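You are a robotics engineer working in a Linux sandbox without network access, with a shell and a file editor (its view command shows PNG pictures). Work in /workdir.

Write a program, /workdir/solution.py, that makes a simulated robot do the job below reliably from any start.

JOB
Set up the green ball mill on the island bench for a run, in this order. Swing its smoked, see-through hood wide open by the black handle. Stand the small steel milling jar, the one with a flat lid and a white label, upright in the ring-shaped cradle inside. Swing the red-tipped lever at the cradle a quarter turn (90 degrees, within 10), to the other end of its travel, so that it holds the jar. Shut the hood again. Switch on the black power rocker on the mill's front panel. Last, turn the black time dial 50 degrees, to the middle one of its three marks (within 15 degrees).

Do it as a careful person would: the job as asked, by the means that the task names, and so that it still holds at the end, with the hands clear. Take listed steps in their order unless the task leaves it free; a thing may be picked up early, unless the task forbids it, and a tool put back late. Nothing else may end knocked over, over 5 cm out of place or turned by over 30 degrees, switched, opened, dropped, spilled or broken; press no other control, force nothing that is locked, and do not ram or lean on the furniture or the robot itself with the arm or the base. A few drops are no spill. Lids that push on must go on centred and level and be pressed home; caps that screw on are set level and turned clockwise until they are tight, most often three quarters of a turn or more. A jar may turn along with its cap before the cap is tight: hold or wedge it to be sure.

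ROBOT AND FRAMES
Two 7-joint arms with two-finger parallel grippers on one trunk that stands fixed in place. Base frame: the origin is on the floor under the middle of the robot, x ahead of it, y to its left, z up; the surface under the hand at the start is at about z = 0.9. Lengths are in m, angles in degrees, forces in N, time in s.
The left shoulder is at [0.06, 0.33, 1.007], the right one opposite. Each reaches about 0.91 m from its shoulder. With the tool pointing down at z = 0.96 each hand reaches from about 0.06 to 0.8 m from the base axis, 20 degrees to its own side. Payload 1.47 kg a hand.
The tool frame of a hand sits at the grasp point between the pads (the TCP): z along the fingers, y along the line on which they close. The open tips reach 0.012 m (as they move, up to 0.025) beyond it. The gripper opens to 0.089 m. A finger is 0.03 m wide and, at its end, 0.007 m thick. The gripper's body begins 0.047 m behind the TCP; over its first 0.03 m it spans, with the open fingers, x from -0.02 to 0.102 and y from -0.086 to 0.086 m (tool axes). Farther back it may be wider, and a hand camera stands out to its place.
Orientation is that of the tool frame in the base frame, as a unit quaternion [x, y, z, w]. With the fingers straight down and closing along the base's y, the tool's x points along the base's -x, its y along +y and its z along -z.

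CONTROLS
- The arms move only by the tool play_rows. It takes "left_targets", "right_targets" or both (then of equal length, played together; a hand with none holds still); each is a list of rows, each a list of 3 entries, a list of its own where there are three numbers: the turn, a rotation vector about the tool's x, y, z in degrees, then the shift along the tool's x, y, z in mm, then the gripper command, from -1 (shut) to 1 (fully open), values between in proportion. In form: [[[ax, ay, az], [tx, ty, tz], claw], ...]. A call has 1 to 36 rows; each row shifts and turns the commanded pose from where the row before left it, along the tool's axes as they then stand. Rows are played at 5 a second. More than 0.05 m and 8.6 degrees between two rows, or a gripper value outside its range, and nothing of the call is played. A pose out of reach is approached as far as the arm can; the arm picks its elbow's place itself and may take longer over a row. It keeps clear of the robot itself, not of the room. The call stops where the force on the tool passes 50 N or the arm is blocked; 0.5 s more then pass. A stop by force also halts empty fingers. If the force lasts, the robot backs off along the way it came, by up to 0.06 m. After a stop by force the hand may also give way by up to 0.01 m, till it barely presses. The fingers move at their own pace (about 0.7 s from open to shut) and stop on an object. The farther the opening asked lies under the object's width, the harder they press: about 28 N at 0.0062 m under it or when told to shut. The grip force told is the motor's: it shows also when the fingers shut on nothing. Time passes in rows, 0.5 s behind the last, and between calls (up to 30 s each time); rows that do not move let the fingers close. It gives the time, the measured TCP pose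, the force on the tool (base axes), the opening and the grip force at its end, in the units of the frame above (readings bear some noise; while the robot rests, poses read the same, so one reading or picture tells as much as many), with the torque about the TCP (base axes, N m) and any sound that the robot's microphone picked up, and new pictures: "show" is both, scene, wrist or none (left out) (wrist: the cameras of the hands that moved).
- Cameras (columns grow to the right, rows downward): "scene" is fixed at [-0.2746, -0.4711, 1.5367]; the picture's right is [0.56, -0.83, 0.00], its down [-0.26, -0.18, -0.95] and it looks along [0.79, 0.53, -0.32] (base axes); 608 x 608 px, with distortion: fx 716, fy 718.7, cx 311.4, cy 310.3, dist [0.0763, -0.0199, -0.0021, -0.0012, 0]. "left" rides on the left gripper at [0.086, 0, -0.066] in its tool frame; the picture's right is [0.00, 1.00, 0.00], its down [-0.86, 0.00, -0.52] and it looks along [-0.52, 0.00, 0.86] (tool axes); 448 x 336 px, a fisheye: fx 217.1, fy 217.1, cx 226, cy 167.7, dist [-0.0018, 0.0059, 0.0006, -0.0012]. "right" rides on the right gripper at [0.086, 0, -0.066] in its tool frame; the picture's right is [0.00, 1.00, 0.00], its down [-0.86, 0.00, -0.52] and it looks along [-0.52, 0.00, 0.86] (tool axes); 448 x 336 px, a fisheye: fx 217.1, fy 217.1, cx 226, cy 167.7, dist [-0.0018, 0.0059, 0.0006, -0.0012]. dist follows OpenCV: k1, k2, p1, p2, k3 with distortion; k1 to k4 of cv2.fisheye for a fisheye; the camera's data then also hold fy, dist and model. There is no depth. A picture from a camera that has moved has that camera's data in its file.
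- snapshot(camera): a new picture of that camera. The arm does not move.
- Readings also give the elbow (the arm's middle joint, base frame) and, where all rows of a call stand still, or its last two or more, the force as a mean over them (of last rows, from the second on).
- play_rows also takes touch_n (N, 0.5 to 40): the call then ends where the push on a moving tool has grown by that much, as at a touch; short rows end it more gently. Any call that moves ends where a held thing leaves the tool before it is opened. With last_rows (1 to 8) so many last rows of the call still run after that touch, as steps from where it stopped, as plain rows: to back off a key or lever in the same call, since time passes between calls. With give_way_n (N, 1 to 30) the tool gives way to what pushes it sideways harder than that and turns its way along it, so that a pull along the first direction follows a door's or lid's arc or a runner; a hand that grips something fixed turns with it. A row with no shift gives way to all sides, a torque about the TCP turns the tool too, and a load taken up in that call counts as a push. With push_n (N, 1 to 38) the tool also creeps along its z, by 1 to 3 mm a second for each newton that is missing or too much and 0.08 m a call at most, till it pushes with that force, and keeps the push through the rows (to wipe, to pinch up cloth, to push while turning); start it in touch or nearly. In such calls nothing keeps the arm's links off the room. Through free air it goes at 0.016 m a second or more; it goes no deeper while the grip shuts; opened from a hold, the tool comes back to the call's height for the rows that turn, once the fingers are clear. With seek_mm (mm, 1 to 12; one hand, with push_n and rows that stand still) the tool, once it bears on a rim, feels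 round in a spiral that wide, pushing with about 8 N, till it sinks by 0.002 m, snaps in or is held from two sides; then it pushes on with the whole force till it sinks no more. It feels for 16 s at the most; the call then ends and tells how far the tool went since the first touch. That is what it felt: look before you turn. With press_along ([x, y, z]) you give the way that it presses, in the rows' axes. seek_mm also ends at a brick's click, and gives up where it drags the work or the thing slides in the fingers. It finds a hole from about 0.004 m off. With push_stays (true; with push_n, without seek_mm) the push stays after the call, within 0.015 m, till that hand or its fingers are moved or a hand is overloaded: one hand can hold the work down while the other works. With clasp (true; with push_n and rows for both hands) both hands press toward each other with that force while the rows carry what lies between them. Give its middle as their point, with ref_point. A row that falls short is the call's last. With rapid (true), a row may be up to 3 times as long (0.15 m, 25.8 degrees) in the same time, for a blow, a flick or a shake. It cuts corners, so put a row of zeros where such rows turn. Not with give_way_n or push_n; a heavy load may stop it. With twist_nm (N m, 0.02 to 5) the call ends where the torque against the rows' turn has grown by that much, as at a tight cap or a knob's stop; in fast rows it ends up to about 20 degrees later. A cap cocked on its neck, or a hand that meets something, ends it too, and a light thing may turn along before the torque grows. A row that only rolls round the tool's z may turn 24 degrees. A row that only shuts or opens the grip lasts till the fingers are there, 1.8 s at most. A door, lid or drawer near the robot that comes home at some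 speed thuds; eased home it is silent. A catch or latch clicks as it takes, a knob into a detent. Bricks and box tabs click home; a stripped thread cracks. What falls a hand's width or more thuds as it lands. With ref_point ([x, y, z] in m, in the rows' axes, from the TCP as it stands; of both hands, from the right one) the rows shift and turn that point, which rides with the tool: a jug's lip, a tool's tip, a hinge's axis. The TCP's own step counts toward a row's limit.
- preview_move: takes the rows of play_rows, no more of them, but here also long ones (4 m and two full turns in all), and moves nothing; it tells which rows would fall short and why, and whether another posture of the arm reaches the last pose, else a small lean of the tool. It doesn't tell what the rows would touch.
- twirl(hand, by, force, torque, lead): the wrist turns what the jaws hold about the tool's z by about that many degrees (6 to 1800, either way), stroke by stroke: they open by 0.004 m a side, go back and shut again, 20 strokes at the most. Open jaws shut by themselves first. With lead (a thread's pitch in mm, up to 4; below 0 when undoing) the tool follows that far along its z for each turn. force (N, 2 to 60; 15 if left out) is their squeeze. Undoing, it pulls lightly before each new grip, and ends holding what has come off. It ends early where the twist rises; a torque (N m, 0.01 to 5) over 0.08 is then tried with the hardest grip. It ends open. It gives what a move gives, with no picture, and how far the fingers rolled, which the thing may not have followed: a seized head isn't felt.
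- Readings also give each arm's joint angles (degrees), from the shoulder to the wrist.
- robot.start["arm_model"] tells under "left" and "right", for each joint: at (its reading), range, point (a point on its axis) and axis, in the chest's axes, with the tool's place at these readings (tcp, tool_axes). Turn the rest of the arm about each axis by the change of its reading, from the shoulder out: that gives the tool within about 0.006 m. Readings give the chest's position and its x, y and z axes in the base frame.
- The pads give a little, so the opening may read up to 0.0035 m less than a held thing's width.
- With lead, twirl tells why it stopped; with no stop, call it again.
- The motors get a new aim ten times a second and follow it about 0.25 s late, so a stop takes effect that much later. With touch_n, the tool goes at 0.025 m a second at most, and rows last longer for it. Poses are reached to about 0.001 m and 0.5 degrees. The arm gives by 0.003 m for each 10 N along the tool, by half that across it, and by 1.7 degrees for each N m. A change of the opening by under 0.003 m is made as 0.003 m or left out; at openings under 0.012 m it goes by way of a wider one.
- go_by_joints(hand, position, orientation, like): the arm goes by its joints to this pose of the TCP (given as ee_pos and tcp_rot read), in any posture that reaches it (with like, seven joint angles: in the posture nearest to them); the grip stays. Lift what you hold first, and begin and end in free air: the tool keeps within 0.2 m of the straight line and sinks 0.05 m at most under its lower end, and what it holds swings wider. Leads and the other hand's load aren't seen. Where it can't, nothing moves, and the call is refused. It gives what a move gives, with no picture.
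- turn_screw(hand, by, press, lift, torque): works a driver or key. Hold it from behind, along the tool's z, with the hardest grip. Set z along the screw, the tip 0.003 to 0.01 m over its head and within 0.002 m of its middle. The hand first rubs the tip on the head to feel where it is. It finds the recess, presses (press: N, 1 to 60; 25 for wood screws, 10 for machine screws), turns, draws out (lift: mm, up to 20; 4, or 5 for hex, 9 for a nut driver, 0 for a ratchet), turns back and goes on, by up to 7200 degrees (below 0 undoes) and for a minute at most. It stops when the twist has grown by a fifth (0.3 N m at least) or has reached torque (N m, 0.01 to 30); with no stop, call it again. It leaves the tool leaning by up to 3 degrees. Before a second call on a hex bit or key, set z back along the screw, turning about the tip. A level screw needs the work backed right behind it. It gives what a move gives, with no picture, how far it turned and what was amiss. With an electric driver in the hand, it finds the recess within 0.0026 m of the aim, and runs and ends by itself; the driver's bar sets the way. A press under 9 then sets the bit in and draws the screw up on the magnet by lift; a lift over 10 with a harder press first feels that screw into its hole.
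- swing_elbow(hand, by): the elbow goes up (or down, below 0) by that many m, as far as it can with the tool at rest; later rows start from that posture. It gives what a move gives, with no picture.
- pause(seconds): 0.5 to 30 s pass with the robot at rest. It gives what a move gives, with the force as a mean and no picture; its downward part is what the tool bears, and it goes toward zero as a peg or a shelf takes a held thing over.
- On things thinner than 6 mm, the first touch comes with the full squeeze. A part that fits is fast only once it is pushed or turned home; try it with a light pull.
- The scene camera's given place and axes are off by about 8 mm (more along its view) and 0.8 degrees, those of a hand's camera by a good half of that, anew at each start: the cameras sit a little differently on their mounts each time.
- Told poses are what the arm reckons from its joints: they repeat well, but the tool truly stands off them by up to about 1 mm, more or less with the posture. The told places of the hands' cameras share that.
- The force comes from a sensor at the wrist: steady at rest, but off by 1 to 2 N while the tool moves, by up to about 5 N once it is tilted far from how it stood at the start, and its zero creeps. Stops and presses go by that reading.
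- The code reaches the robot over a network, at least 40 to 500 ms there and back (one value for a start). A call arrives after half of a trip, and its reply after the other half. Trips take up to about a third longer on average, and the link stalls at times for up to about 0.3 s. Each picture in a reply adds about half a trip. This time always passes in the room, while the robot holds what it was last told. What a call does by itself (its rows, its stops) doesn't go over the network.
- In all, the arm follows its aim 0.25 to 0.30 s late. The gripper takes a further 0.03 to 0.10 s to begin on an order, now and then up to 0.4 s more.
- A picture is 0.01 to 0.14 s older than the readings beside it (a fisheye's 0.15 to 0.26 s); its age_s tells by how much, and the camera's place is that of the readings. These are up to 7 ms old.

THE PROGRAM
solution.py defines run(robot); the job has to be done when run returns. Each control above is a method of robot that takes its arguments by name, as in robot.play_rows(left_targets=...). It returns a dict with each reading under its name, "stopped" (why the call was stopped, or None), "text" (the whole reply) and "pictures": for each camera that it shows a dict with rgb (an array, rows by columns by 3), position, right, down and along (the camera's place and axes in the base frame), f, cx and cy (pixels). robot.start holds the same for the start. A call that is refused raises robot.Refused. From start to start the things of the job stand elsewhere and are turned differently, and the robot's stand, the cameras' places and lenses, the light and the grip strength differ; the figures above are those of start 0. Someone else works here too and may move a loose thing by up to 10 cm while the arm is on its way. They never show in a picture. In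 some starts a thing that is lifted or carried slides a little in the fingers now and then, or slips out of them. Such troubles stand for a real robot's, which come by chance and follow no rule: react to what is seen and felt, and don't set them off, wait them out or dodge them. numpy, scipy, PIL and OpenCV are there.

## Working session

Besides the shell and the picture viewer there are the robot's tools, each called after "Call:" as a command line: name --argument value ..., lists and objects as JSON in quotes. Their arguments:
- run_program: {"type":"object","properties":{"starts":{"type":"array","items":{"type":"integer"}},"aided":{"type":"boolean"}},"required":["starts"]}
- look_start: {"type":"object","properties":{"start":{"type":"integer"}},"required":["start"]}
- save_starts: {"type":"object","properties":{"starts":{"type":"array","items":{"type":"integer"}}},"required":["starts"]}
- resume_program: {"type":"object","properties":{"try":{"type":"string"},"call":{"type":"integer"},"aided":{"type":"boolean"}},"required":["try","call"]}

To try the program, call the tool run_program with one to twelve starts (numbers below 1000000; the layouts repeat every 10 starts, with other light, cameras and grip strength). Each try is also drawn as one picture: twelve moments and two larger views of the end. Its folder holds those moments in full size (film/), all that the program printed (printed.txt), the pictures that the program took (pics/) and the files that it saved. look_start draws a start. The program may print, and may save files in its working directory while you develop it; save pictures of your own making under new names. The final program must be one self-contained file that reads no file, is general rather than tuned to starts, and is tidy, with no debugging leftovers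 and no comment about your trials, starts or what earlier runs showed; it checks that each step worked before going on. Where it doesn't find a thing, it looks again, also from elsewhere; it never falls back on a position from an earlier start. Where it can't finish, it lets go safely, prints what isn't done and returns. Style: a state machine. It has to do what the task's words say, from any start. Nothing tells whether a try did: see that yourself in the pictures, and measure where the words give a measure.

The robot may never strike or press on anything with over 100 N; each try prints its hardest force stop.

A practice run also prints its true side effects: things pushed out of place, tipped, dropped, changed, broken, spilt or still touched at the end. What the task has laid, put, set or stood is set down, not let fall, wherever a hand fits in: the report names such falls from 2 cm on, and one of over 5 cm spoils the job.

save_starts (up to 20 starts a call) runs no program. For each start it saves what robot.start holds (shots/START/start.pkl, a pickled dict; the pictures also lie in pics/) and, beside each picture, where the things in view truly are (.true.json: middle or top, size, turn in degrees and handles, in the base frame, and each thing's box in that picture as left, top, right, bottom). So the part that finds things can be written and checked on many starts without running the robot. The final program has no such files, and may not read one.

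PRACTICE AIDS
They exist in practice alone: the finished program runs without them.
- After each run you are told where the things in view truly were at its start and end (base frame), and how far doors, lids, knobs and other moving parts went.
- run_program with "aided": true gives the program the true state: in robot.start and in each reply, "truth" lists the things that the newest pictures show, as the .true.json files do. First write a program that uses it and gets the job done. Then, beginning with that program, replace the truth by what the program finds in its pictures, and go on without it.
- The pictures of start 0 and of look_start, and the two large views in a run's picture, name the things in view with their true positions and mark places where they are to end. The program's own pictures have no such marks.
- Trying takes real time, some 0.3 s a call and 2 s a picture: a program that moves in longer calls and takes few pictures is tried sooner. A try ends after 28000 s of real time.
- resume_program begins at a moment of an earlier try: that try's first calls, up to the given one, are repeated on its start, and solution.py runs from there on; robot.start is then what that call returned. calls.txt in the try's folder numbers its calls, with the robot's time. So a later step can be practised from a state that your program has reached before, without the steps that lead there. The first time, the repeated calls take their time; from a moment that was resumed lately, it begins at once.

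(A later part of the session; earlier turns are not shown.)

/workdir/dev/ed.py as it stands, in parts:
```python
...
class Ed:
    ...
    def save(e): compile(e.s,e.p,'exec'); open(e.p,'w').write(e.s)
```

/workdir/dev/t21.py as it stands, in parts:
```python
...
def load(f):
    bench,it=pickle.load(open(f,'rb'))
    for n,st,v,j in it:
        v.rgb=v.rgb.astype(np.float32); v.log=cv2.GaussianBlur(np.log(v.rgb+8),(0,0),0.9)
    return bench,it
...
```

```bash
cd /workdir; sed -n 860,1280p solution.py
```

```text
            grip = Grip(pitch, yaw, min(width + spare, FULL_OPENING))
            room = room_for_hand(way, grip.opening)
            if room > least_room:
                cost = 0.1 * abs(yaw - 40) - 200 * spare + 5e4 * max(0.025 - room, 0) ** 2
                # A flat hand keeps its wide part out of a narrow gap.
                cost += abs(pitch - 60) if room > 0.005 else 35 + abs(pitch - 25) + 1e4 * (0.005 - room)
                options.append((cost, grip, room))
        if options:
            cost, grip, room = min(options)
            if room_for_hand(way_to_deck(jar, in_hand(jar, way[-1]), grip), width) > min(room, 0.006) - 0.002:
                ranked.append((cost, grip))
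    return sorted(ranked)


def work_left(axis):
    """Roughly how often a jar with this axis must yet be put down before it stands on its foot.

    A lying one is stood up by a grip from its lid's end and half a roll of the hand,
    so it lies best with the lid toward the arm.
    """
    if stands(axis):
        return 0 if axis[2] > 0 else 4
    askew = np.degrees(np.arccos(np.clip(axis @ rot(Z, 25) @ -X, -1, 1)))
    return 1 + max(askew - 20, 0) / 90


def ranked_turns(jar):
    """Grips, each with a last pitch, yaw and roll, that leave the jar better placed on the deck; the best first."""
    at_spot = np.linalg.norm(jar.middle[:2] - DECK_SPOT[:2]) < 0.03
    ranked = []
    for cost, grip in ranked_grips(jar, (70, 60, 45, 35, 25, 15), least_room=-0.008):
        held = in_hand(jar, jar_grip(jar, grip.pitch, grip.yaw))
        endings = [(grip.pitch, 45, 0)] if jar.axis[2] > 0.7 else [
            (90 - grip.pitch if roll else grip.pitch, yaw, roll)
            for roll, yaw in product((0, 180, -180), range(-60, 121, 20))]
        for pitch, yaw, roll in endings:
            work = work_left(aim(pitch, yaw, roll) @ held.axis)
            if work < work_left(jar.axis) + (-0.1 if at_spot else 0.1):
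                strain = 0.4 * abs(yaw - 25) + (20 + 1.5 * (55 - pitch) if roll else 0)
                ranked.append((100 * work + cost + strain, grip, (pitch, yaw, roll)))
    return [plan[1:] for plan in sorted(ranked)]


# ---------------------------------------------------------------- the job

class State(Enum):
    RAISE_HANDS = "raise the hands"
    FIND_MILL = "find the mill"
    OPEN_HOOD = "open the hood"
    UNWIND_ARM = "give the arm its usual posture back"
    CHECK_CRADLE = "see what is in the cradle"
    FIND_JAR = "find the jar"
    TURN_JAR = "bring the jar into a pose fit for the cradle"
    PICK_JAR = "pick up the jar"
    SEAT_JAR = "stand the jar in the cradle"
    SWING_LEVER = "swing the lever"
    SHUT_HOOD = "shut the hood"
    SWITCH_ON = "switch on the power"
    CHANGE_HANDS = "bring the left hand to the panel"
    TURN_DIAL = "turn the time dial"
    CLEAR_HANDS = "take the hands away"
    DONE = "done"


STEPS_ASKED = (State.OPEN_HOOD, State.SEAT_JAR, State.SWING_LEVER, State.SHUT_HOOD, State.SWITCH_ON, State.TURN_DIAL)
JAR_STATES = (State.CHECK_CRADLE, State.FIND_JAR, State.TURN_JAR, State.PICK_JAR, State.SEAT_JAR)
MOST_SETBACKS, MOST_JAR_SETBACKS, MOST_VISITS = 4, 6, 24  # for each state


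class Job:
    """Each state is a method that does its step, checks it and names the next state."""

    def __init__(self, robot):
        self.robot = robot
        self.left, self.right = Arm(robot, "left"), Arm(robot, "right")
        self.visits, self.setbacks = Counter(), Counter()
        self.hindered = set()  # grips on the way to which the hand met something
        self.felt = None  # the standing jar as the jaws found it, where that differs from its look
        self.posture = self.bench = self.cradle = self.jar = self.grip = self.held = None

    def run(self):
        state = State.RAISE_HANDS
        while state is not State.DONE and self.visits[state] < MOST_VISITS:
            self.visits[state] += 1
            try:
                state = getattr(self, state.name.lower())()
            except (Setback, self.robot.Refused) as why:
                print(f"Could not {state.value}: {why}")
                self.make_safe(self.left if state is State.TURN_DIAL else self.right)
                self.setbacks[state] += 1
                if self.setbacks[state] >= (MOST_JAR_SETBACKS if state in JAR_STATES else MOST_SETBACKS):
                    break
                if state in JAR_STATES:
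                    twisted = state is State.TURN_JAR or isinstance(why, FellShort)
                    state = State.UNWIND_ARM if twisted else State.CHECK_CRADLE
        undone = [step.value for step in list(State)[list(State).index(state):] if step in STEPS_ASKED]
        print(f"Not done: {', '.join(undone)}." if undone else "The mill is set up for a run.")

    def make_safe(self, arm):
        """Set the jar down if it is held, let go and draw back."""
        try:
            if arm is self.right and arm.holds(JAR_WIDTHS):
                arm.move(backed(arm.pose, 0, up=BENCH_Z - arm.pose.position[2]), step=0.004, touch=5)
            arm.let_go()
        except (Setback, self.robot.Refused) as why:
            print(f"Could not draw back: {why}")

    # ------------------------------------------------------------ finding the mill

    def raise_hands(self):
        for arm in (self.left, self.right):
            position, axes = arm.pose
            arm.move(Pose(vec(*position[:2], max(position[2], 1.31)), axes), Pose(RAISED[arm.side], axes))
            arm.turn_to(aim(90))
        return State.FIND_MILL

    def find_mill(self):
        arm, tries = self.right, self.setbacks[State.FIND_MILL]
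        arm.frame = np.zeros(4)
        for pose in FIRST_LOOKS[tries:] + FIRST_LOOKS[:tries]:
            arm.move(pose, opening=FULL_OPENING)
            views = [arm.look()]
            frame, match = search_mill(views[0])
            if match > 0.45:
                frame, mount, share = fit_panel(views, frame, np.zeros(6))
                if share > 0.6:
                    break
        else:
            raise Setback("no front panel is seen")
        self.posture = arm.told("joint angles")
        for pose in SURVEY_LOOKS:
            arm.frame, arm.mount = frame, mount
            if arm.reaches(pose):
                arm.move(pose)
                views.append(arm.look())
                frame, mount, share = fit_panel(views, frame, mount)
                if share < 0.6:
                    raise Setback("the views of the panel disagree")
        if len(views) < 3:
            raise Setback("the panel can't be seen from enough sides")
        arm.frame, arm.mount = frame, mount
        self.bench = bench_colour(views)
        return State.OPEN_HOOD

    # ------------------------------------------------------------ the hood

    def see_hood(self):
        """The hood's angle, seen from here or else from farther off; exactly that of a stop if it is there."""
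        angle = hood_angle(self.right.look())
        for pose in (backed(handle_grip(a, 20), 0.09) for a in (50, 25, 0)):
            if angle is None:
                self.right.move(pose)
                angle = hood_angle(self.right.look())
        if angle is None:
            raise Setback("the hood's handle is not seen")
        return 0 if angle < 1 else HOOD_OPEN if angle > HOOD_OPEN - 3 else angle

    def swing_hood(self, goal, force):
        """Take the handle, swing the hood to a stop, easing it home with this force, and let go."""
        arm, way = self.right, np.sign(goal - HOOD_OPEN / 2)
        start = self.see_hood()
        pitch = next((p for p in (30, 22) if arm.reaches(backed(handle_grip(HOOD_OPEN, p), -0.012))), 14)
        arm.move(backed(handle_grip(start, pitch), 0.05), opening=0.03)
        if arm.move(handle_grip(start, pitch), step=0.008, touch=8):
            raise Setback("the fingers met something at the handle")
        arm.grip(0)
        if not arm.holds(HANDLE_WIDTHS):
            raise Setback("the fingers missed the handle")
        near = goal - way * min(6, abs(goal - start))
        swing = [handle_grip(a, pitch) for a in np.linspace(start, near, 2 + int(abs(near - start) / 2.3))]
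        arm.move(*swing[1:], since=swing[0])
        arm.move(*(handle_grip(a, pitch) for a in np.linspace(near, goal + 3 * way, 26)[1:]),
                 since=swing[-1], touch=force)
        arm.let_go()
        if self.see_hood() != goal:
            raise Setback("the hood is not at its stop")

    def open_hood(self):
        self.swing_hood(HOOD_OPEN, force=8 + 8 * self.setbacks[State.OPEN_HOOD])
        self.right.move(BESIDE_OPEN_HOOD)
        return State.CHECK_CRADLE

    def shut_hood(self):
        if not self.setbacks[State.SHUT_HOOD]:
            self.right.move(BESIDE_OPEN_HOOD, opening=0.03)
        self.swing_hood(0, force=8 + 8 * self.setbacks[State.SHUT_HOOD])
        return State.SWITCH_ON

    # ------------------------------------------------------------ the jar

    def travel(self, goal, opening):
        """Take the empty right hand to a pose, by a detour if the straight way is tight."""
        arm = self.right
        enough = min(0.015, room_for_hand([arm.pose], opening), room_for_hand([goal], opening)) - 0.002
        detours = [[], [LOW_IN_FRONT], [HIGH_IN_FRONT], [LOW_IN_FRONT, HIGH_IN_FRONT], [HIGH_IN_FRONT, LOW_IN_FRONT]]
        detour = max(detours, key=lambda via: min(room_for_hand([arm.pose, *via, goal], opening), enough))
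        arm.move(*detour, goal, opening=opening)

    def views_from(self, poses):
        """Go to those of the poses that are free and in reach, one by one, and look from each."""
        for pose in poses:
            if room_for_hand([pose], FULL_OPENING) > 0.01 and self.right.reaches(pose):
                self.travel(pose, FULL_OPENING)
                yield self.right.look()

    def unwind_arm(self):
        """Turning the jar can leave the arm near the ends of its joints; undo that in free air."""
        arm = self.right
        for pose in (backed(arm.pose, 0, up=0.04), Pose(HIGH_IN_FRONT.position, arm.pose.axes)):
            if room_for_hand([arm.pose, pose], arm.opening) > 0 and arm.reaches(pose):
                arm.move(pose)
        try:
            arm.go_by_joints(HIGH_IN_FRONT, like=self.posture)
        except self.robot.Refused:
            arm.turn_to(HIGH_IN_FRONT.axes)
        return State.CHECK_CRADLE

    def check_cradle(self):
        for view in self.views_from(DECK_LOOKS):
            cradle = empty_cradle(view)
            if cradle is not None:
                self.cradle = cradle
                return State.FIND_JAR
            if self.cradle is not None and jar_in_cradle(view, self.cradle, self.bench):
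                return State.SWING_LEVER
        if self.cradle is None:
            raise Setback("the cradle's ring is not seen")
        return State.FIND_JAR

    def find_jar(self):
        """Look round till the jar shows, and bear that out from close by."""
        here = self.right.pose.position
        for first in self.views_from(sorted(JAR_LOOKS, key=lambda pose: np.linalg.norm(pose.position - here))):
            guess = spot_jar([first], self.bench)
            if guess is not None:
                closer = [backed(Pose(guess.middle, aim(pitch, yaw)), 0.12, up=0.04)
                          for pitch, yaw in product((42, 60), (30, 65, -5))]
                second = next(self.views_from(closer), None)
                self.jar = second and spot_jar([first, second], self.bench)
                if self.jar is None:
                    continue
                if self.felt and stands(self.jar.axis) and np.linalg.norm(self.jar.middle - self.felt.middle) < 0.01:
                    self.jar = Jar(self.jar.middle, self.felt.axis)
                return State.PICK_JAR if self.jar.axis[2] > 0.7 else State.TURN_JAR
        raise Setback("the jar is not seen")

    def jar_still_there(self):
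        """Look at the jar from close by and correct its pose; false if it has gone."""
        jar, (share,) = fit_jar([self.right.look()], self.jar, self.bench)
        if share > 0.5:
            self.jar = jar
        return share > 0.5

    def take_jar(self, grip):
        """Close the fingers on the jar; false, with the hand drawn back, if it is not as it was seen."""
        arm = self.right
        self.travel(way_to_jar(self.jar, grip.pitch, grip.yaw)[0], grip.opening)
        if not self.jar_still_there():
            return False
        way = way_to_jar(self.jar, grip.pitch, grip.yaw)
        met_something = arm.move(*way[1:], step=0.008, touch=6)
        if met_something:
            self.hindered.add(grip)
        if met_something or not self.jar_still_there():
            arm.move(way[0])
            return False
        arm.grip(0)
        if not arm.holds(JAR_WIDTHS):
            raise Setback("the fingers missed the jar")
        if stands(self.jar.axis) and (arm.width > LID_WIDTH) != (self.jar.axis[2] > 0):
            self.felt = Jar(self.jar.middle, -self.jar.axis)
            arm.grip(grip.opening)
            arm.move(way[0])
            return False
        self.felt = None
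        middle, axis = in_hand(self.jar, arm.pose)
        self.grip, self.held = grip, Jar(middle * (1, 0, 1), axis)
        return True

    def carry(self, way, step=0.03):
        self.right.move(*way, step=step)
        if not self.right.holds(JAR_WIDTHS):
            raise Setback("the jar has left the fingers")

    def put_on_deck(self, pitch, yaw, roll):
        way = way_round(self.held, pitch, yaw, roll)
        self.carry(way)
        self.right.move(backed(on_deck(self.held, way[-1].axes), 0, up=-0.008), step=0.003, touch=5)
        self.right.let_go()

    def turn_jar(self):
        """Put a jar that is lying, on its lid or in a tight place down on the deck in a better pose."""
        arm, jar, ruled_out = self.right, self.jar, set(self.hindered)
        for grip, ending in ranked_turns(jar):
            if grip in ruled_out or ending in ruled_out:
                continue
            way = way_to_jar(jar, grip.pitch, grip.yaw)
            held = in_hand(jar, way[-1])
            way += way_to_deck(jar, held, grip)
            turning = way_round(held, *ending) + [on_deck(held, aim(*ending))]
            if room_for_hand(way[-1:] + turning, grip.opening) < 0.003:
                ruled_out.add(ending)
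            elif not arm.reaches(*way):
                ruled_out.add(grip)
            elif not arm.reaches(*way, *turning):
                ruled_out.add(ending)
            else:
                if self.take_jar(grip):
                    self.carry(way_to_deck(self.jar, self.held, grip))
                    self.put_on_deck(*ending)
                return State.UNWIND_ARM
        raise Setback("no grip on the jar is free and in reach")

    def pick_jar(self):
        for _, grip in ranked_grips(self.jar, (60, 52), least_room=0.005)[:30]:
            if grip not in self.hindered and self.right.reaches(backed(jar_grip(self.jar, *grip[:2]), -0.01)):
                return State.SEAT_JAR if self.take_jar(grip) else State.FIND_JAR
        return State.TURN_JAR

    def seat_jar(self):
        """Lower the jar into the cradle till it bears; one that stands on the rim is put down and taken anew."""
        arm, pitch = self.right, self.grip.pitch
        self.carry(way_to_deck(self.jar, self.held, self.grip))
        seat = carrying(self.held, self.cradle + JAR_HEIGHT / 2 * Z, aim(pitch, SEATING_YAW))
        above = backed(seat, 0, up=CRADLE_DEPTH + 0.018)
        beside = Pose(above.position + 0.07 * Y, above.axes)
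        self.carry([beside, above], step=0.02)
        for force in (5, 9):
            if arm.holds(JAR_WIDTHS) and arm.pose.position[2] - seat.position[2] > 0.004:
                arm.move(backed(seat, 0, up=-0.008), step=0.003, touch=force)
        if arm.holds(JAR_WIDTHS) and arm.pose.position[2] - seat.position[2] > CRADLE_DEPTH - 0.007:
            self.carry([above, beside], step=0.02)
            self.put_on_deck(pitch, 45, 0)
            return State.CHECK_CRADLE
        if arm.holds(JAR_WIDTHS):
            arm.grip(arm.width + 0.012)
        arm.move(backed(arm.pose, 0.015, up=0.045), step=0.015)
        return State.CHECK_CRADLE

    # ------------------------------------------------------------ lever, rocker and dial

    def see_lever(self):
        for view in self.views_from(DECK_LOOKS):
            angle = lever_angle(view)
            if angle is not None:
                return angle
        raise Setback("the lever's red tip is not seen")

    def swing_lever(self):
        arm, start = self.right, self.see_lever()
        near = max(start, LEVER_SET - 10)
        arm.move(backed(lever_push(start - 14), 0.01, up=0.035), opening=0)
        arm.move(lever_push(start - 14), step=0.01)
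        swing = [lever_push(a) for a in np.arange(start - 10, near, 4)]
        arm.move(*swing)
        arm.move(*(lever_push(a) for a in np.arange(near, LEVER_SET + 26, 1.5)),
                 since=swing[-1], touch=8 + 8 * self.setbacks[State.SWING_LEVER])
        arm.move(backed(lever_push(LEVER_SET - 20), 0, up=0.005), step=0.01)
        arm.move(backed(arm.pose, 0.01, up=0.03))
        if self.see_lever() < LEVER_SET - 5:
            raise Setback("the lever is not at the end of its travel")
        return State.SHUT_HOOD

    def switch_on(self):
        arm = self.right
        for force in (6, 14, 24, 36):
            arm.move(rocker_push(0.08), opening=0)
            arm.move(rocker_push(ROCKER_HEIGHT + 0.006), step=0.02)
            arm.move(rocker_push(ROCKER_HEIGHT - 0.018), step=0.0007, touch=force)
            arm.move(rocker_push(0.08), step=0.02)
            if display_lit(arm.look()):
                return State.CHANGE_HANDS
        raise Setback("the display stays blank")

    def change_hands(self):
        self.right.move(HIGH_IN_FRONT, in_frame(self.right.frame, RIGHT_ASIDE))
        arm = self.left
        arm.frame = self.right.frame
        arm.move(in_frame(arm.frame, LEFT_AHEAD), opening=0.05)
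        for pose in (DIAL_LOOKS[0], backed(DIAL_LOOKS[0], 0.03, up=0.03)):
            arm.move(pose)
            _, mount, share = fit_panel([arm.look()], arm.frame, np.zeros(6), frame_known=True)
            if share > 0.6:
                arm.mount = mount
                return State.TURN_DIAL
        raise Setback("the left camera doesn't find the panel")

    def see_pointer(self):
        """The pointer's angle from the middle mark, as the mean of the looks that show it."""
        angles = []
        for pose in DIAL_LOOKS:
            self.left.move(pose, opening=0.05)
            angles.append(pointer_angle(self.left.look()))
        if angles == [None] * len(angles):
            raise Setback("the dial's pointer is not seen")
        return np.mean([angle for angle in angles if angle is not None])

    def turn_dial(self):
        arm, start = self.left, self.see_pointer()
        if abs(start) < 7:
            return State.CLEAR_HANDS
        turn = DIAL_TURN if abs(start + DIAL_TURN) < 10 else -np.clip(start, -DIAL_TURN, DIAL_TURN)
        arm.move(backed(dial_grip(-turn / 2), 0.045))
        if arm.move(dial_grip(-turn / 2), step=0.008, touch=8):
            raise Setback("the fingers met something at the dial")
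        arm.grip(0)
        if not arm.holds(DIAL_WIDTHS):
            raise Setback("the fingers missed the dial")
        arm.move(dial_grip(turn / 2), turn=4)
        arm.let_go()
        return State.TURN_DIAL

    def clear_hands(self):
        self.left.move(DIAL_LOOKS[0], in_frame(self.left.frame, LEFT_AHEAD))
        return State.DONE


def run(robot):
    Job(robot).run()
```

```bash
cd /workdir; for s in 100 101 102 103 104 105 106 107 108 109; do echo $s: $(ls runs/022_start$s/pics/*.png | xargs -n1 basename | sed 's/.png//' | tr '\n' ' '); cmp runs/022_start$s/solution.py solution.py; done; cat runs/022_start100/pics/065_right.json
```

```text
100: 000_left 000_right 000_scene 008_right 011_right 015_right 019_right 022_right 023_right 035_right 040_right 043_right 047_right 050_right 053_right 065_right 068_right 079_right 081_right 093_right 099_right 104_left 106_left 108_left 118_left 120_left
101: 000_left 000_right 000_scene 008_right 012_right 015_right 019_right 022_right 023_right 036_right 041_right 045_right 049_right 053_right 055_right 068_right 071_right 082_right 085_right 097_right 103_right 108_left 110_left 112_left 122_left 124_left
102: 000_left 000_right 000_scene 008_right 012_right 015_right 019_right 022_right 023_right 036_right 041_right 044_right 048_right 052_right 056_right 059_right 071_right 074_right 085_right 088_right 100_right 106_right 112_right 117_left 119_left 121_left 131_left 133_left
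103: 000_left 000_right 000_scene 008_right 012_right 015_right 019_right 022_right 023_right 035_right 040_right 043_right 047_right 051_right 054_right 066_right 069_right 081_right 083_right 095_right 101_right 107_right 112_left 114_left 116_left 126_left 128_left 137_left 139_left
104: 000_left 000_right 000_scene 008_right 012_right 015_right 019_right 022_right 023_right 035_right 040_right 043_right 047_right 050_right 054_right 057_right 061_right 065_right 068_right 072_right 075_right 086_right 090_right 101_right 103_right 114_right 120_right 125_left 127_left 129_left 139_left 141_left
105: 000_left 000_right 000_scene 008_right 011_right 015_right 019_right 022_right 023_right 035_right 040_right 043_right 047_right 050_right 053_right 062_right 065_right 069_right 073_right 075_right 086_right 090_right 101_right 103_right 115_right 121_right 127_right 132_left 134_left 136_left 145_left 147_left
106: 000_left 000_right 000_scene 008_right 012_right 015_right 019_right 022_right 023_right 035_right 040_right 043_right 047_right 051_right 054_right 066_right 069_right 081_right 083_right 095_right 101_right 107_right 112_left 114_left 116_left 125_left 128_left
107: 000_left 000_right 000_scene 008_right 011_right 015_right 019_right 022_right 023_right 035_right 040_right 043_right 047_right 051_right 053_right 065_right 069_right 080_right 082_right 094_right 100_right 106_right 111_left 113_left 115_left 125_left 127_left
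108: 000_left 000_right 000_scene 008_right 012_right 015_right 019_right 022_right 023_right 036_right 041_right 044_right 048_right 052_right 054_right 067_right 070_right 082_right 084_right 096_right 102_right 108_right 113_left 115_left 117_left 126_left 129_left
109: 000_left 000_right 000_scene 008_right 011_right 015_right 019_right 022_right 023_right 035_right 040_right 043_right 047_right 050_right 053_right 065_right 068_right 079_right 081_right 094_right 100_right 106_right 111_left 113_left 115_left 124_left 127_left
{"position": [0.5468, -0.0855, 1.2815], "right": [0.3452, -0.9385, 0.0018], "down": [-0.8973, -0.3306, -0.2924], "along": [0.2751, 0.0994, -0.9563], "f": 217.1, "cx": 226.0, "cy": 167.7, "fy": 217.1, "dist": [-0.0018, 0.0059, 0.0006, -0.0012], "model": "fisheye", "age_s": 0.243}
```

```bash
cd /workdir; cat > dev/sheet22.py <<'E'
import sys, glob, json, numpy as np
from PIL import Image, ImageDraw
run=sys.argv[1]; starts=[int(s) for s in sys.argv[3:]]
tiles=[]
for s in starts:
    fs=sorted(glob.glob(f'runs/{run}_start{s}/pics/*_right.png'))
    js=[json.load(open(f[:-4]+'.json')) for f in fs]
    p0=None
    idx=[i for i,j in enumerate(js) if abs(j['along'][2]+0.956)<0.01 and j['position'][2]>1.27]
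    last=idx[-1]
    print(s,[fs[i].split('/')[-1] for i in idx])
    im=Image.open(fs[last]).convert('RGB').crop((90,40,380,300)).resize((406,364),Image.LANCZOS)
    ImageDraw.Draw(im).text((4,4),f'{s} {fs[last].split("/")[-1]}',fill=(255,255,0))
    tiles.append(im)
W=4;H=(len(tiles)+W-1)//W
sheet=Image.new('RGB',(406*W,364*H))
for i,t in enumerate(tiles): sheet.paste(t,(406*(i%W),364*(i//W)))
sheet.save(sys.argv[2])
E
python3 dev/sheet22.py 022 dev/sheet22_after.png 100 101 102 103 104 105 106 107 108 109
```

```text
100 ['040_right.png', '065_right.png', '068_right.png', '079_right.png']
101 ['041_right.png', '068_right.png', '071_right.png', '082_right.png']
102 ['041_right.png', '071_right.png', '074_right.png', '085_right.png']
103 ['040_right.png', '066_right.png', '069_right.png', '081_right.png']
104 ['040_right.png', '086_right.png', '090_right.png', '101_right.png']
105 ['040_right.png', '062_right.png', '069_right.png', '086_right.png', '090_right.png', '101_right.png']
106 ['040_right.png', '066_right.png', '069_right.png', '081_right.png']
107 ['040_right.png', '065_right.png', '069_right.png', '080_right.png']
108 ['041_right.png', '067_right.png', '070_right.png', '082_right.png']
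109 ['040_right.png', '065_right.png', '068_right.png', '079_right.png']
```

View /workdir/dev/sheet22_after.png

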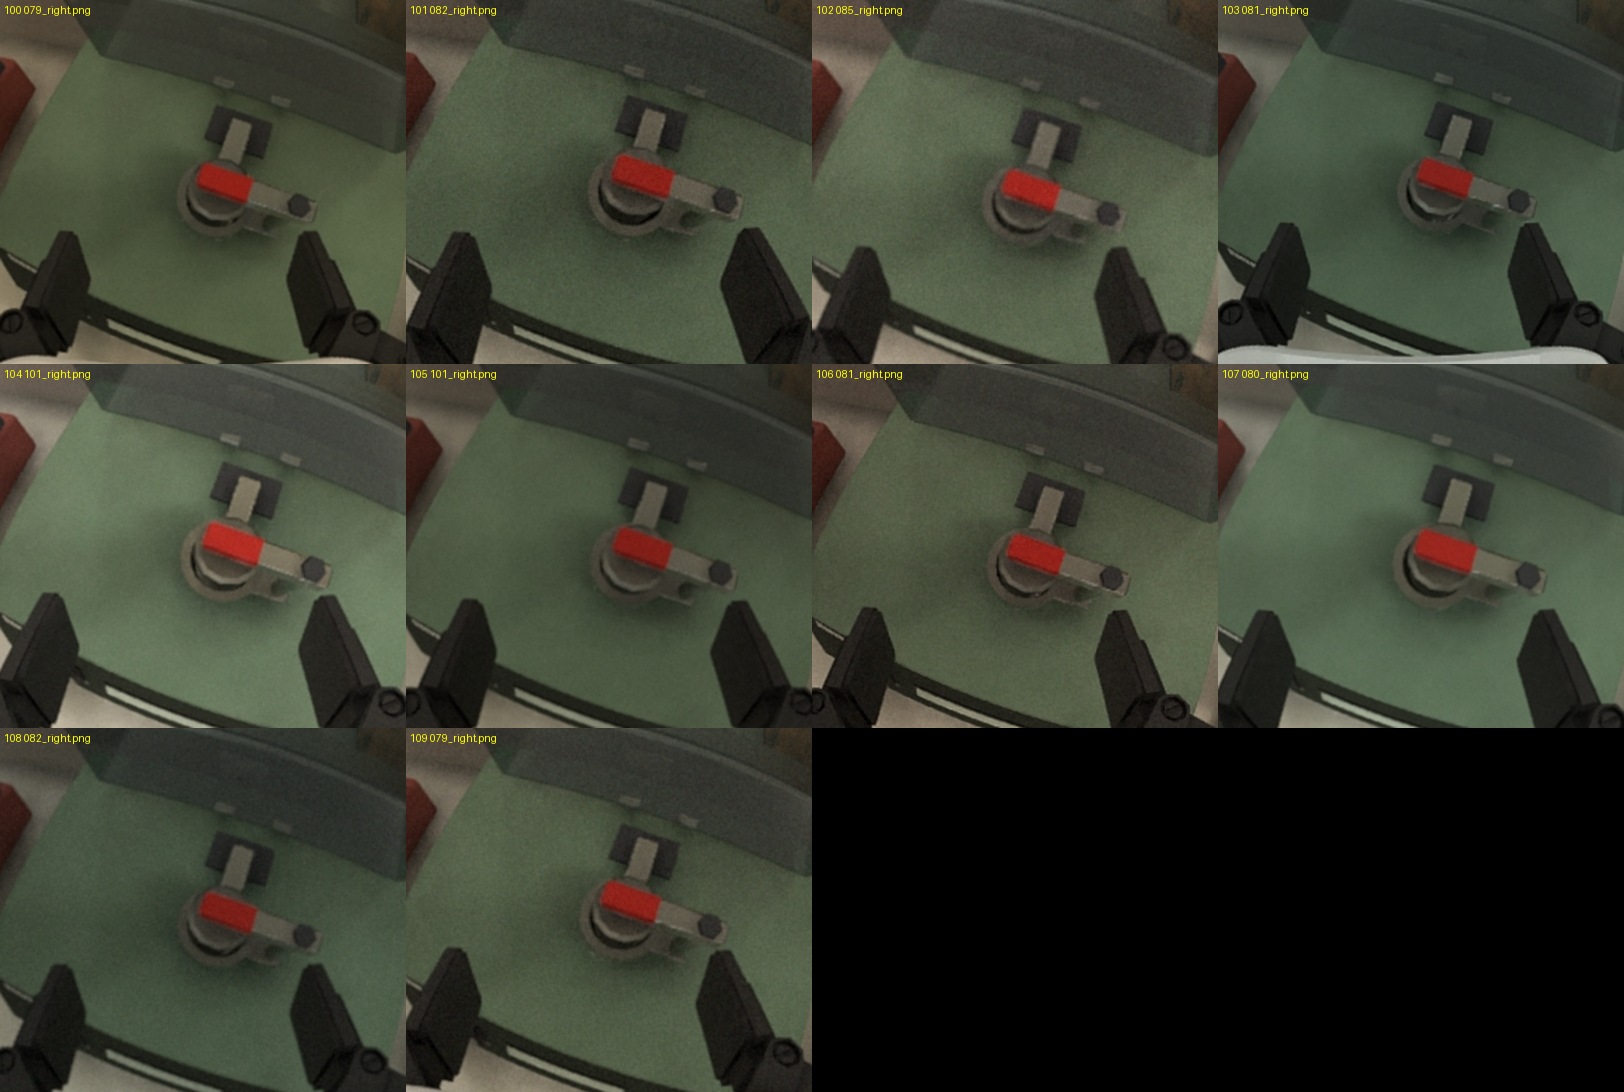

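```bash
cd /workdir; cat > dev/lev22.py <<'E'
import glob, json, numpy as np, cv2
from PIL import Image, ImageDraw
# lever direction: principal axis of the red tip, back-projected onto the lever's plane, before and after
def red_dir(f):
    j=json.load(open(f[:-4]+'.json')); rgb=np.asarray(Image.open(f).convert('RGB'),float)
    m=(np.log(rgb[...,0]+8)-np.log(rgb[...,1]+8)>0.6); m[:, :150]=0; m[:60]=0; m[:,340:]=0
    n,l,st,_=cv2.connectedComponentsWithStats(m.astype(np.uint8)); k=1+st[1:,4].argmax()
    v,u=np.nonzero(l==k)
    pts=cv2.fisheye.undistortPoints(np.c_[u,v].astype(float)[:,None],np.array([[j['f'],0,j['cx']],[0,j['fy'],j['cy']],[0,0,1]]),np.array(j['dist'][:4]))[:,0]
    A=np.column_stack([j['right'],j['down'],j['along']]); r=np.c_[pts,np.ones(len(pts))]@A.T
    P=np.array(j['position'])+r*((1.111-j['position'][2])/r[:,2])[:,None]
    w,V=np.linalg.eigh(np.cov(P[:,:2].T)); d=V[:,1]
    return np.degrees(np.arctan2(d[1],d[0])),P.mean(0)
for s in range(100,110):
    fs=sorted(glob.glob(f'runs/022_start{s}/pics/*_right.png')); js=[json.load(open(f[:-4]+'.json')) for f in fs]
    idx=[i for i,j in enumerate(js) if abs(j['along'][2]+0.956)<0.01 and j['position'][2]>1.27]
    a,pa=red_dir(fs[idx[0]]); b,pb=red_dir(fs[idx[-1]])
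    print(s,'turn by axis %.1f'%((a-b)%180),'tip chord mm %.1f'%(1000*np.linalg.norm(pa-pb)))
def strip(s,names,out):
    ims=[]
    for n in names:
        im=Image.open(f'runs/022_start{s}/pics/{n}.png').convert('RGB'); ImageDraw.Draw(im).text((4,4),f'{s} {n}',fill=(255,255,0)); ims.append(im)
    return ims
ims=strip(104,['043_right','047_right','050_right','054_right','057_right','061_right','065_right','068_right'],0)+strip(105,['053_right','062_right','065_right','069_right'],0)+strip(103,['116_left','128_left','137_left','139_left'],0)
sheet=Image.new('RGB',(448*4,336*4))
for i,t in enumerate(ims): sheet.paste(t,(448*(i%4),336*(i//4)))
sheet.save('dev/sheet22_extra.png')
E
python3 dev/lev22.py; for s in 103 104 105; do echo == $s; cat runs/022_start$s/printed.txt; done
```

```text
100 turn by axis 92.7 tip chord mm 64.9
101 turn by axis 89.0 tip chord mm 73.1
102 turn by axis 91.8 tip chord mm 66.8
103 turn by axis 92.1 tip chord mm 63.8
104 turn by axis 89.5 tip chord mm 71.1
105 turn by axis 88.9 tip chord mm 70.1
106 turn by axis 93.1 tip chord mm 65.7
107 turn by axis 89.8 tip chord mm 71.5
108 turn by axis 89.7 tip chord mm 66.7
109 turn by axis 89.5 tip chord mm 69.3
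== 103
The mill is set up for a run.
== 104
The mill is set up for a run.
== 105
Could not stand the jar in the cradle: stopped in row 5 (right hand): the held thing left the tool; the commanded pose is now the measured one
The mill is set up for a run.
```

View /workdir/dev/sheet22_extra.png

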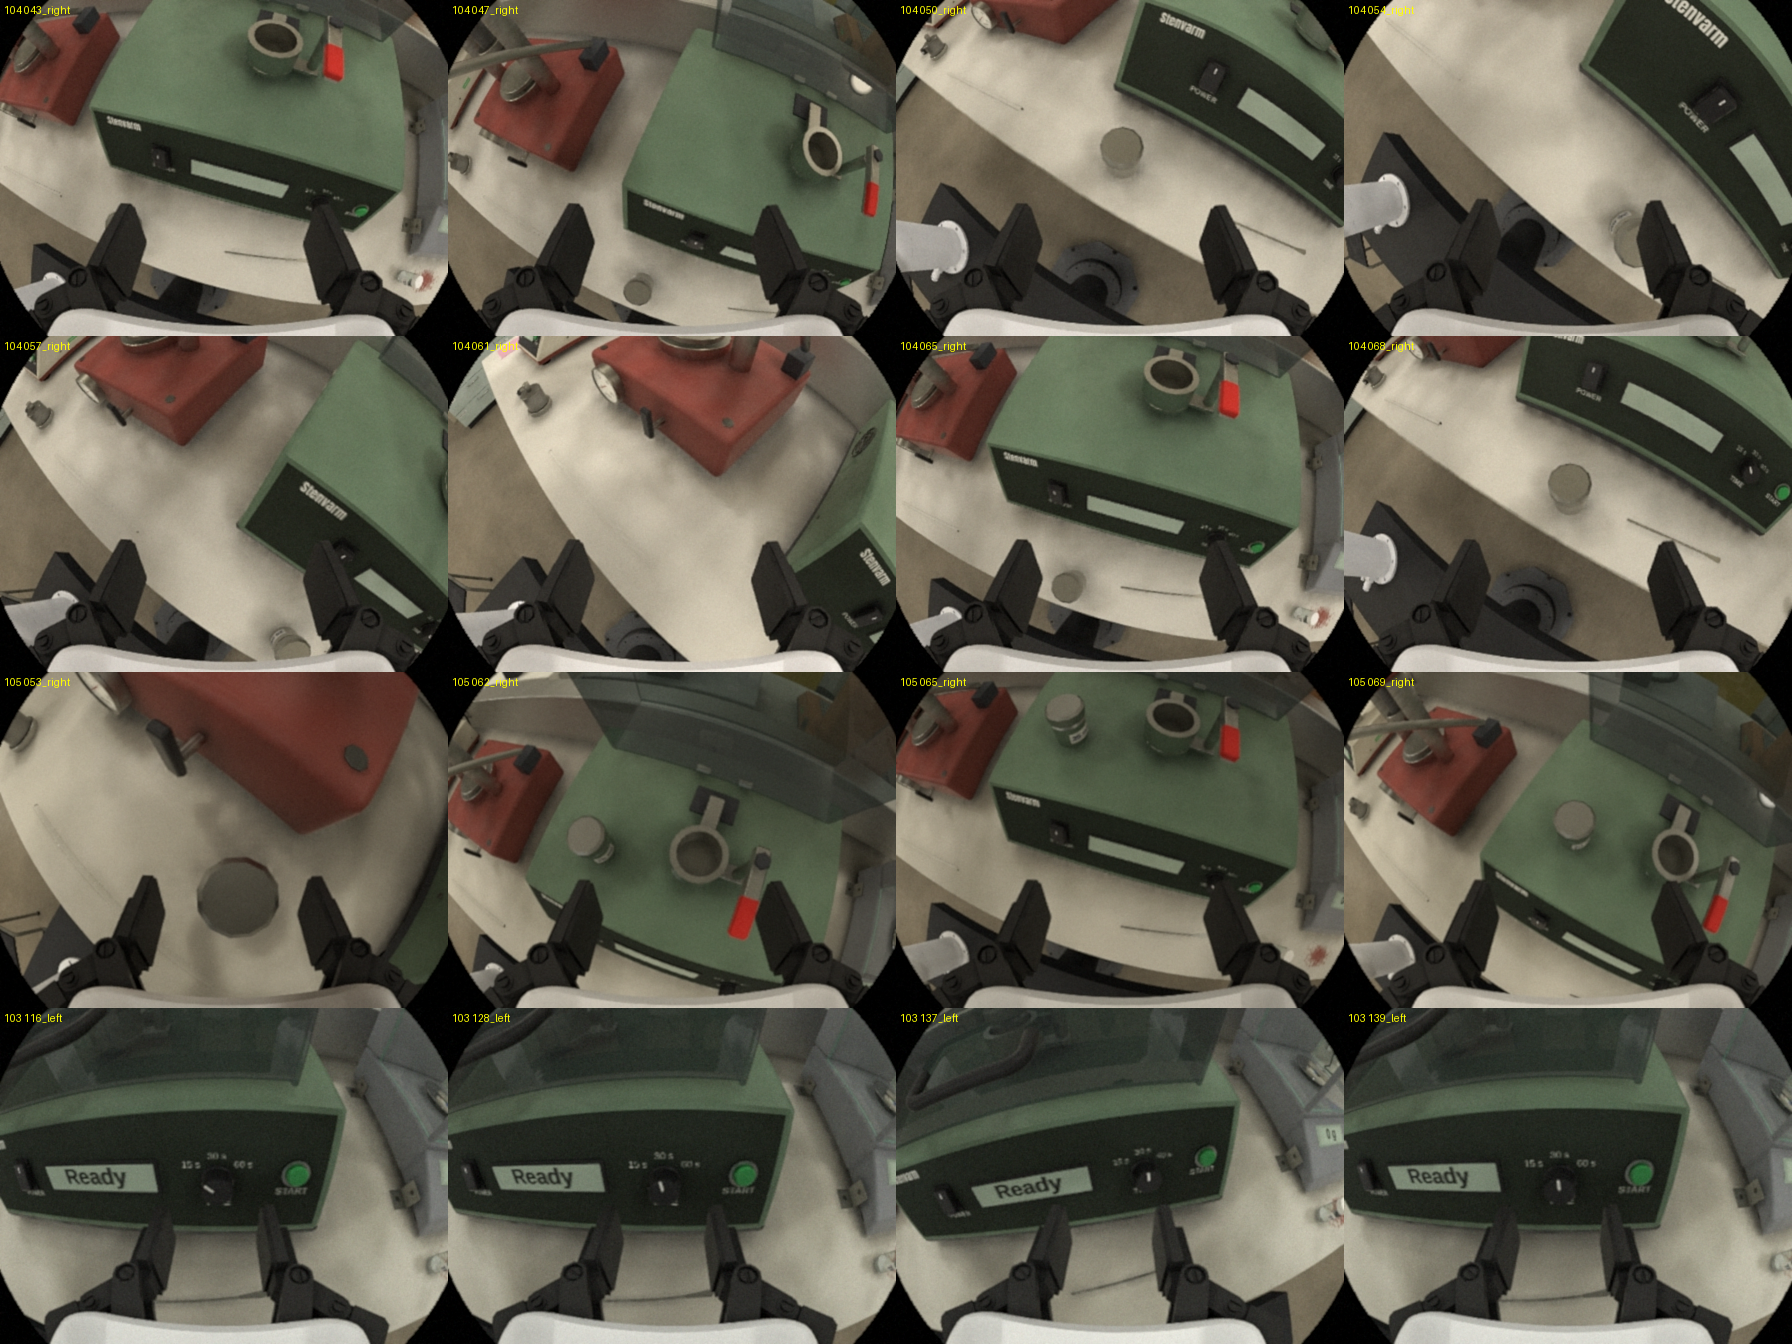

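View /workdir/runs/022_start105/film.png

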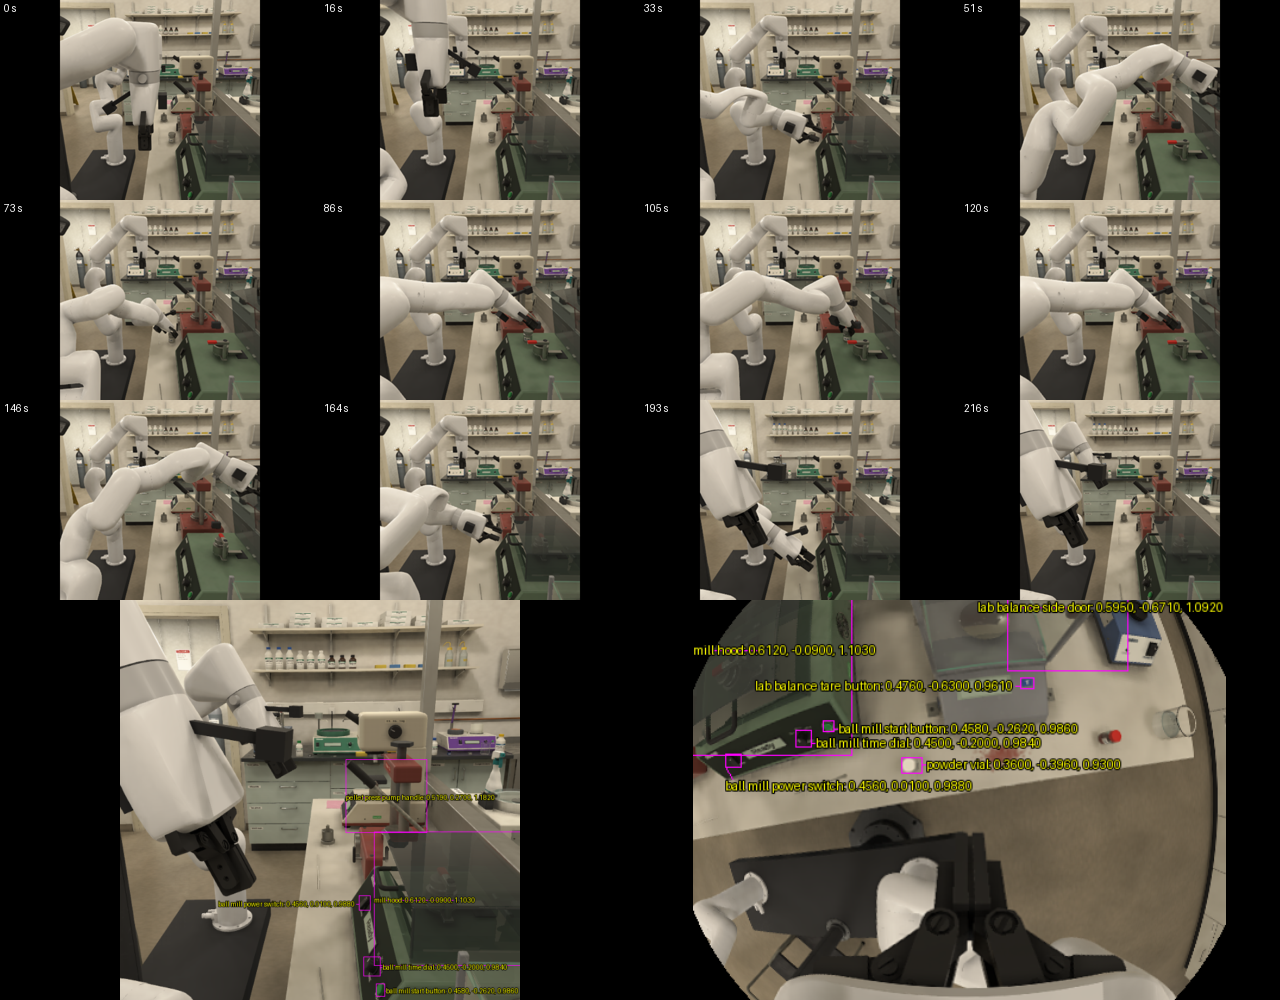

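```bash
cd /workdir; cat > dev/shift104.py <<'E'
import json, numpy as np, cv2
def at(n,u,v,z=0.958):
    j=json.load(open(f'runs/022_start104/pics/{n}_right.json'))
    p=cv2.fisheye.undistortPoints(np.array([[[u,v]]],float),np.array([[j['f'],0,j['cx']],[0,j['fy'],j['cy']],[0,0,1]]),np.array(j['dist'][:4]))[0,0]
    r=np.column_stack([j['right'],j['down'],j['along']])@np.r_[p,1]
    return np.array(j['position'])+r*(z-j['position'][2])/r[2]
for n,u,v in (('047',638-448,292),('050',1122-896,148),('054',1636-1344,246),('065',1067-896,586-336),('068',1570-1344,485-336)):
    print(n,at(n,u,v).round(3))
E
python3 dev/shift104.py; sed -n 36,52p runs/022_start104/calls.txt; python3 -m py_compile solution.py && cmp solution.py runs/022_start109/solution.py && echo "solution.py is the file that ran"
```

```text
047 [0.403 0.059 0.958]
050 [0.4   0.059 0.958]
054 [ 0.389 -0.021  0.958]
065 [ 0.397 -0.027  0.958]
068 [ 0.391 -0.027  0.958]
36 62.6 s preview_move
37 64.3 s play_rows
38 64.5 s snapshot
39 66.8 s preview_move
40 68.9 s play_rows
41 69.1 s snapshot
42 72.3 s preview_move
43 73.8 s play_rows
44 74.0 s snapshot
45 74.3 s preview_move
46 75.9 s play_rows
47 76.1 s snapshot
48 78.3 s preview_move
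49 79.9 s play_rows
50 80.1 s snapshot
51 81.7 s preview_move
52 84.3 s play_rows
solution.py is the file that ran
```

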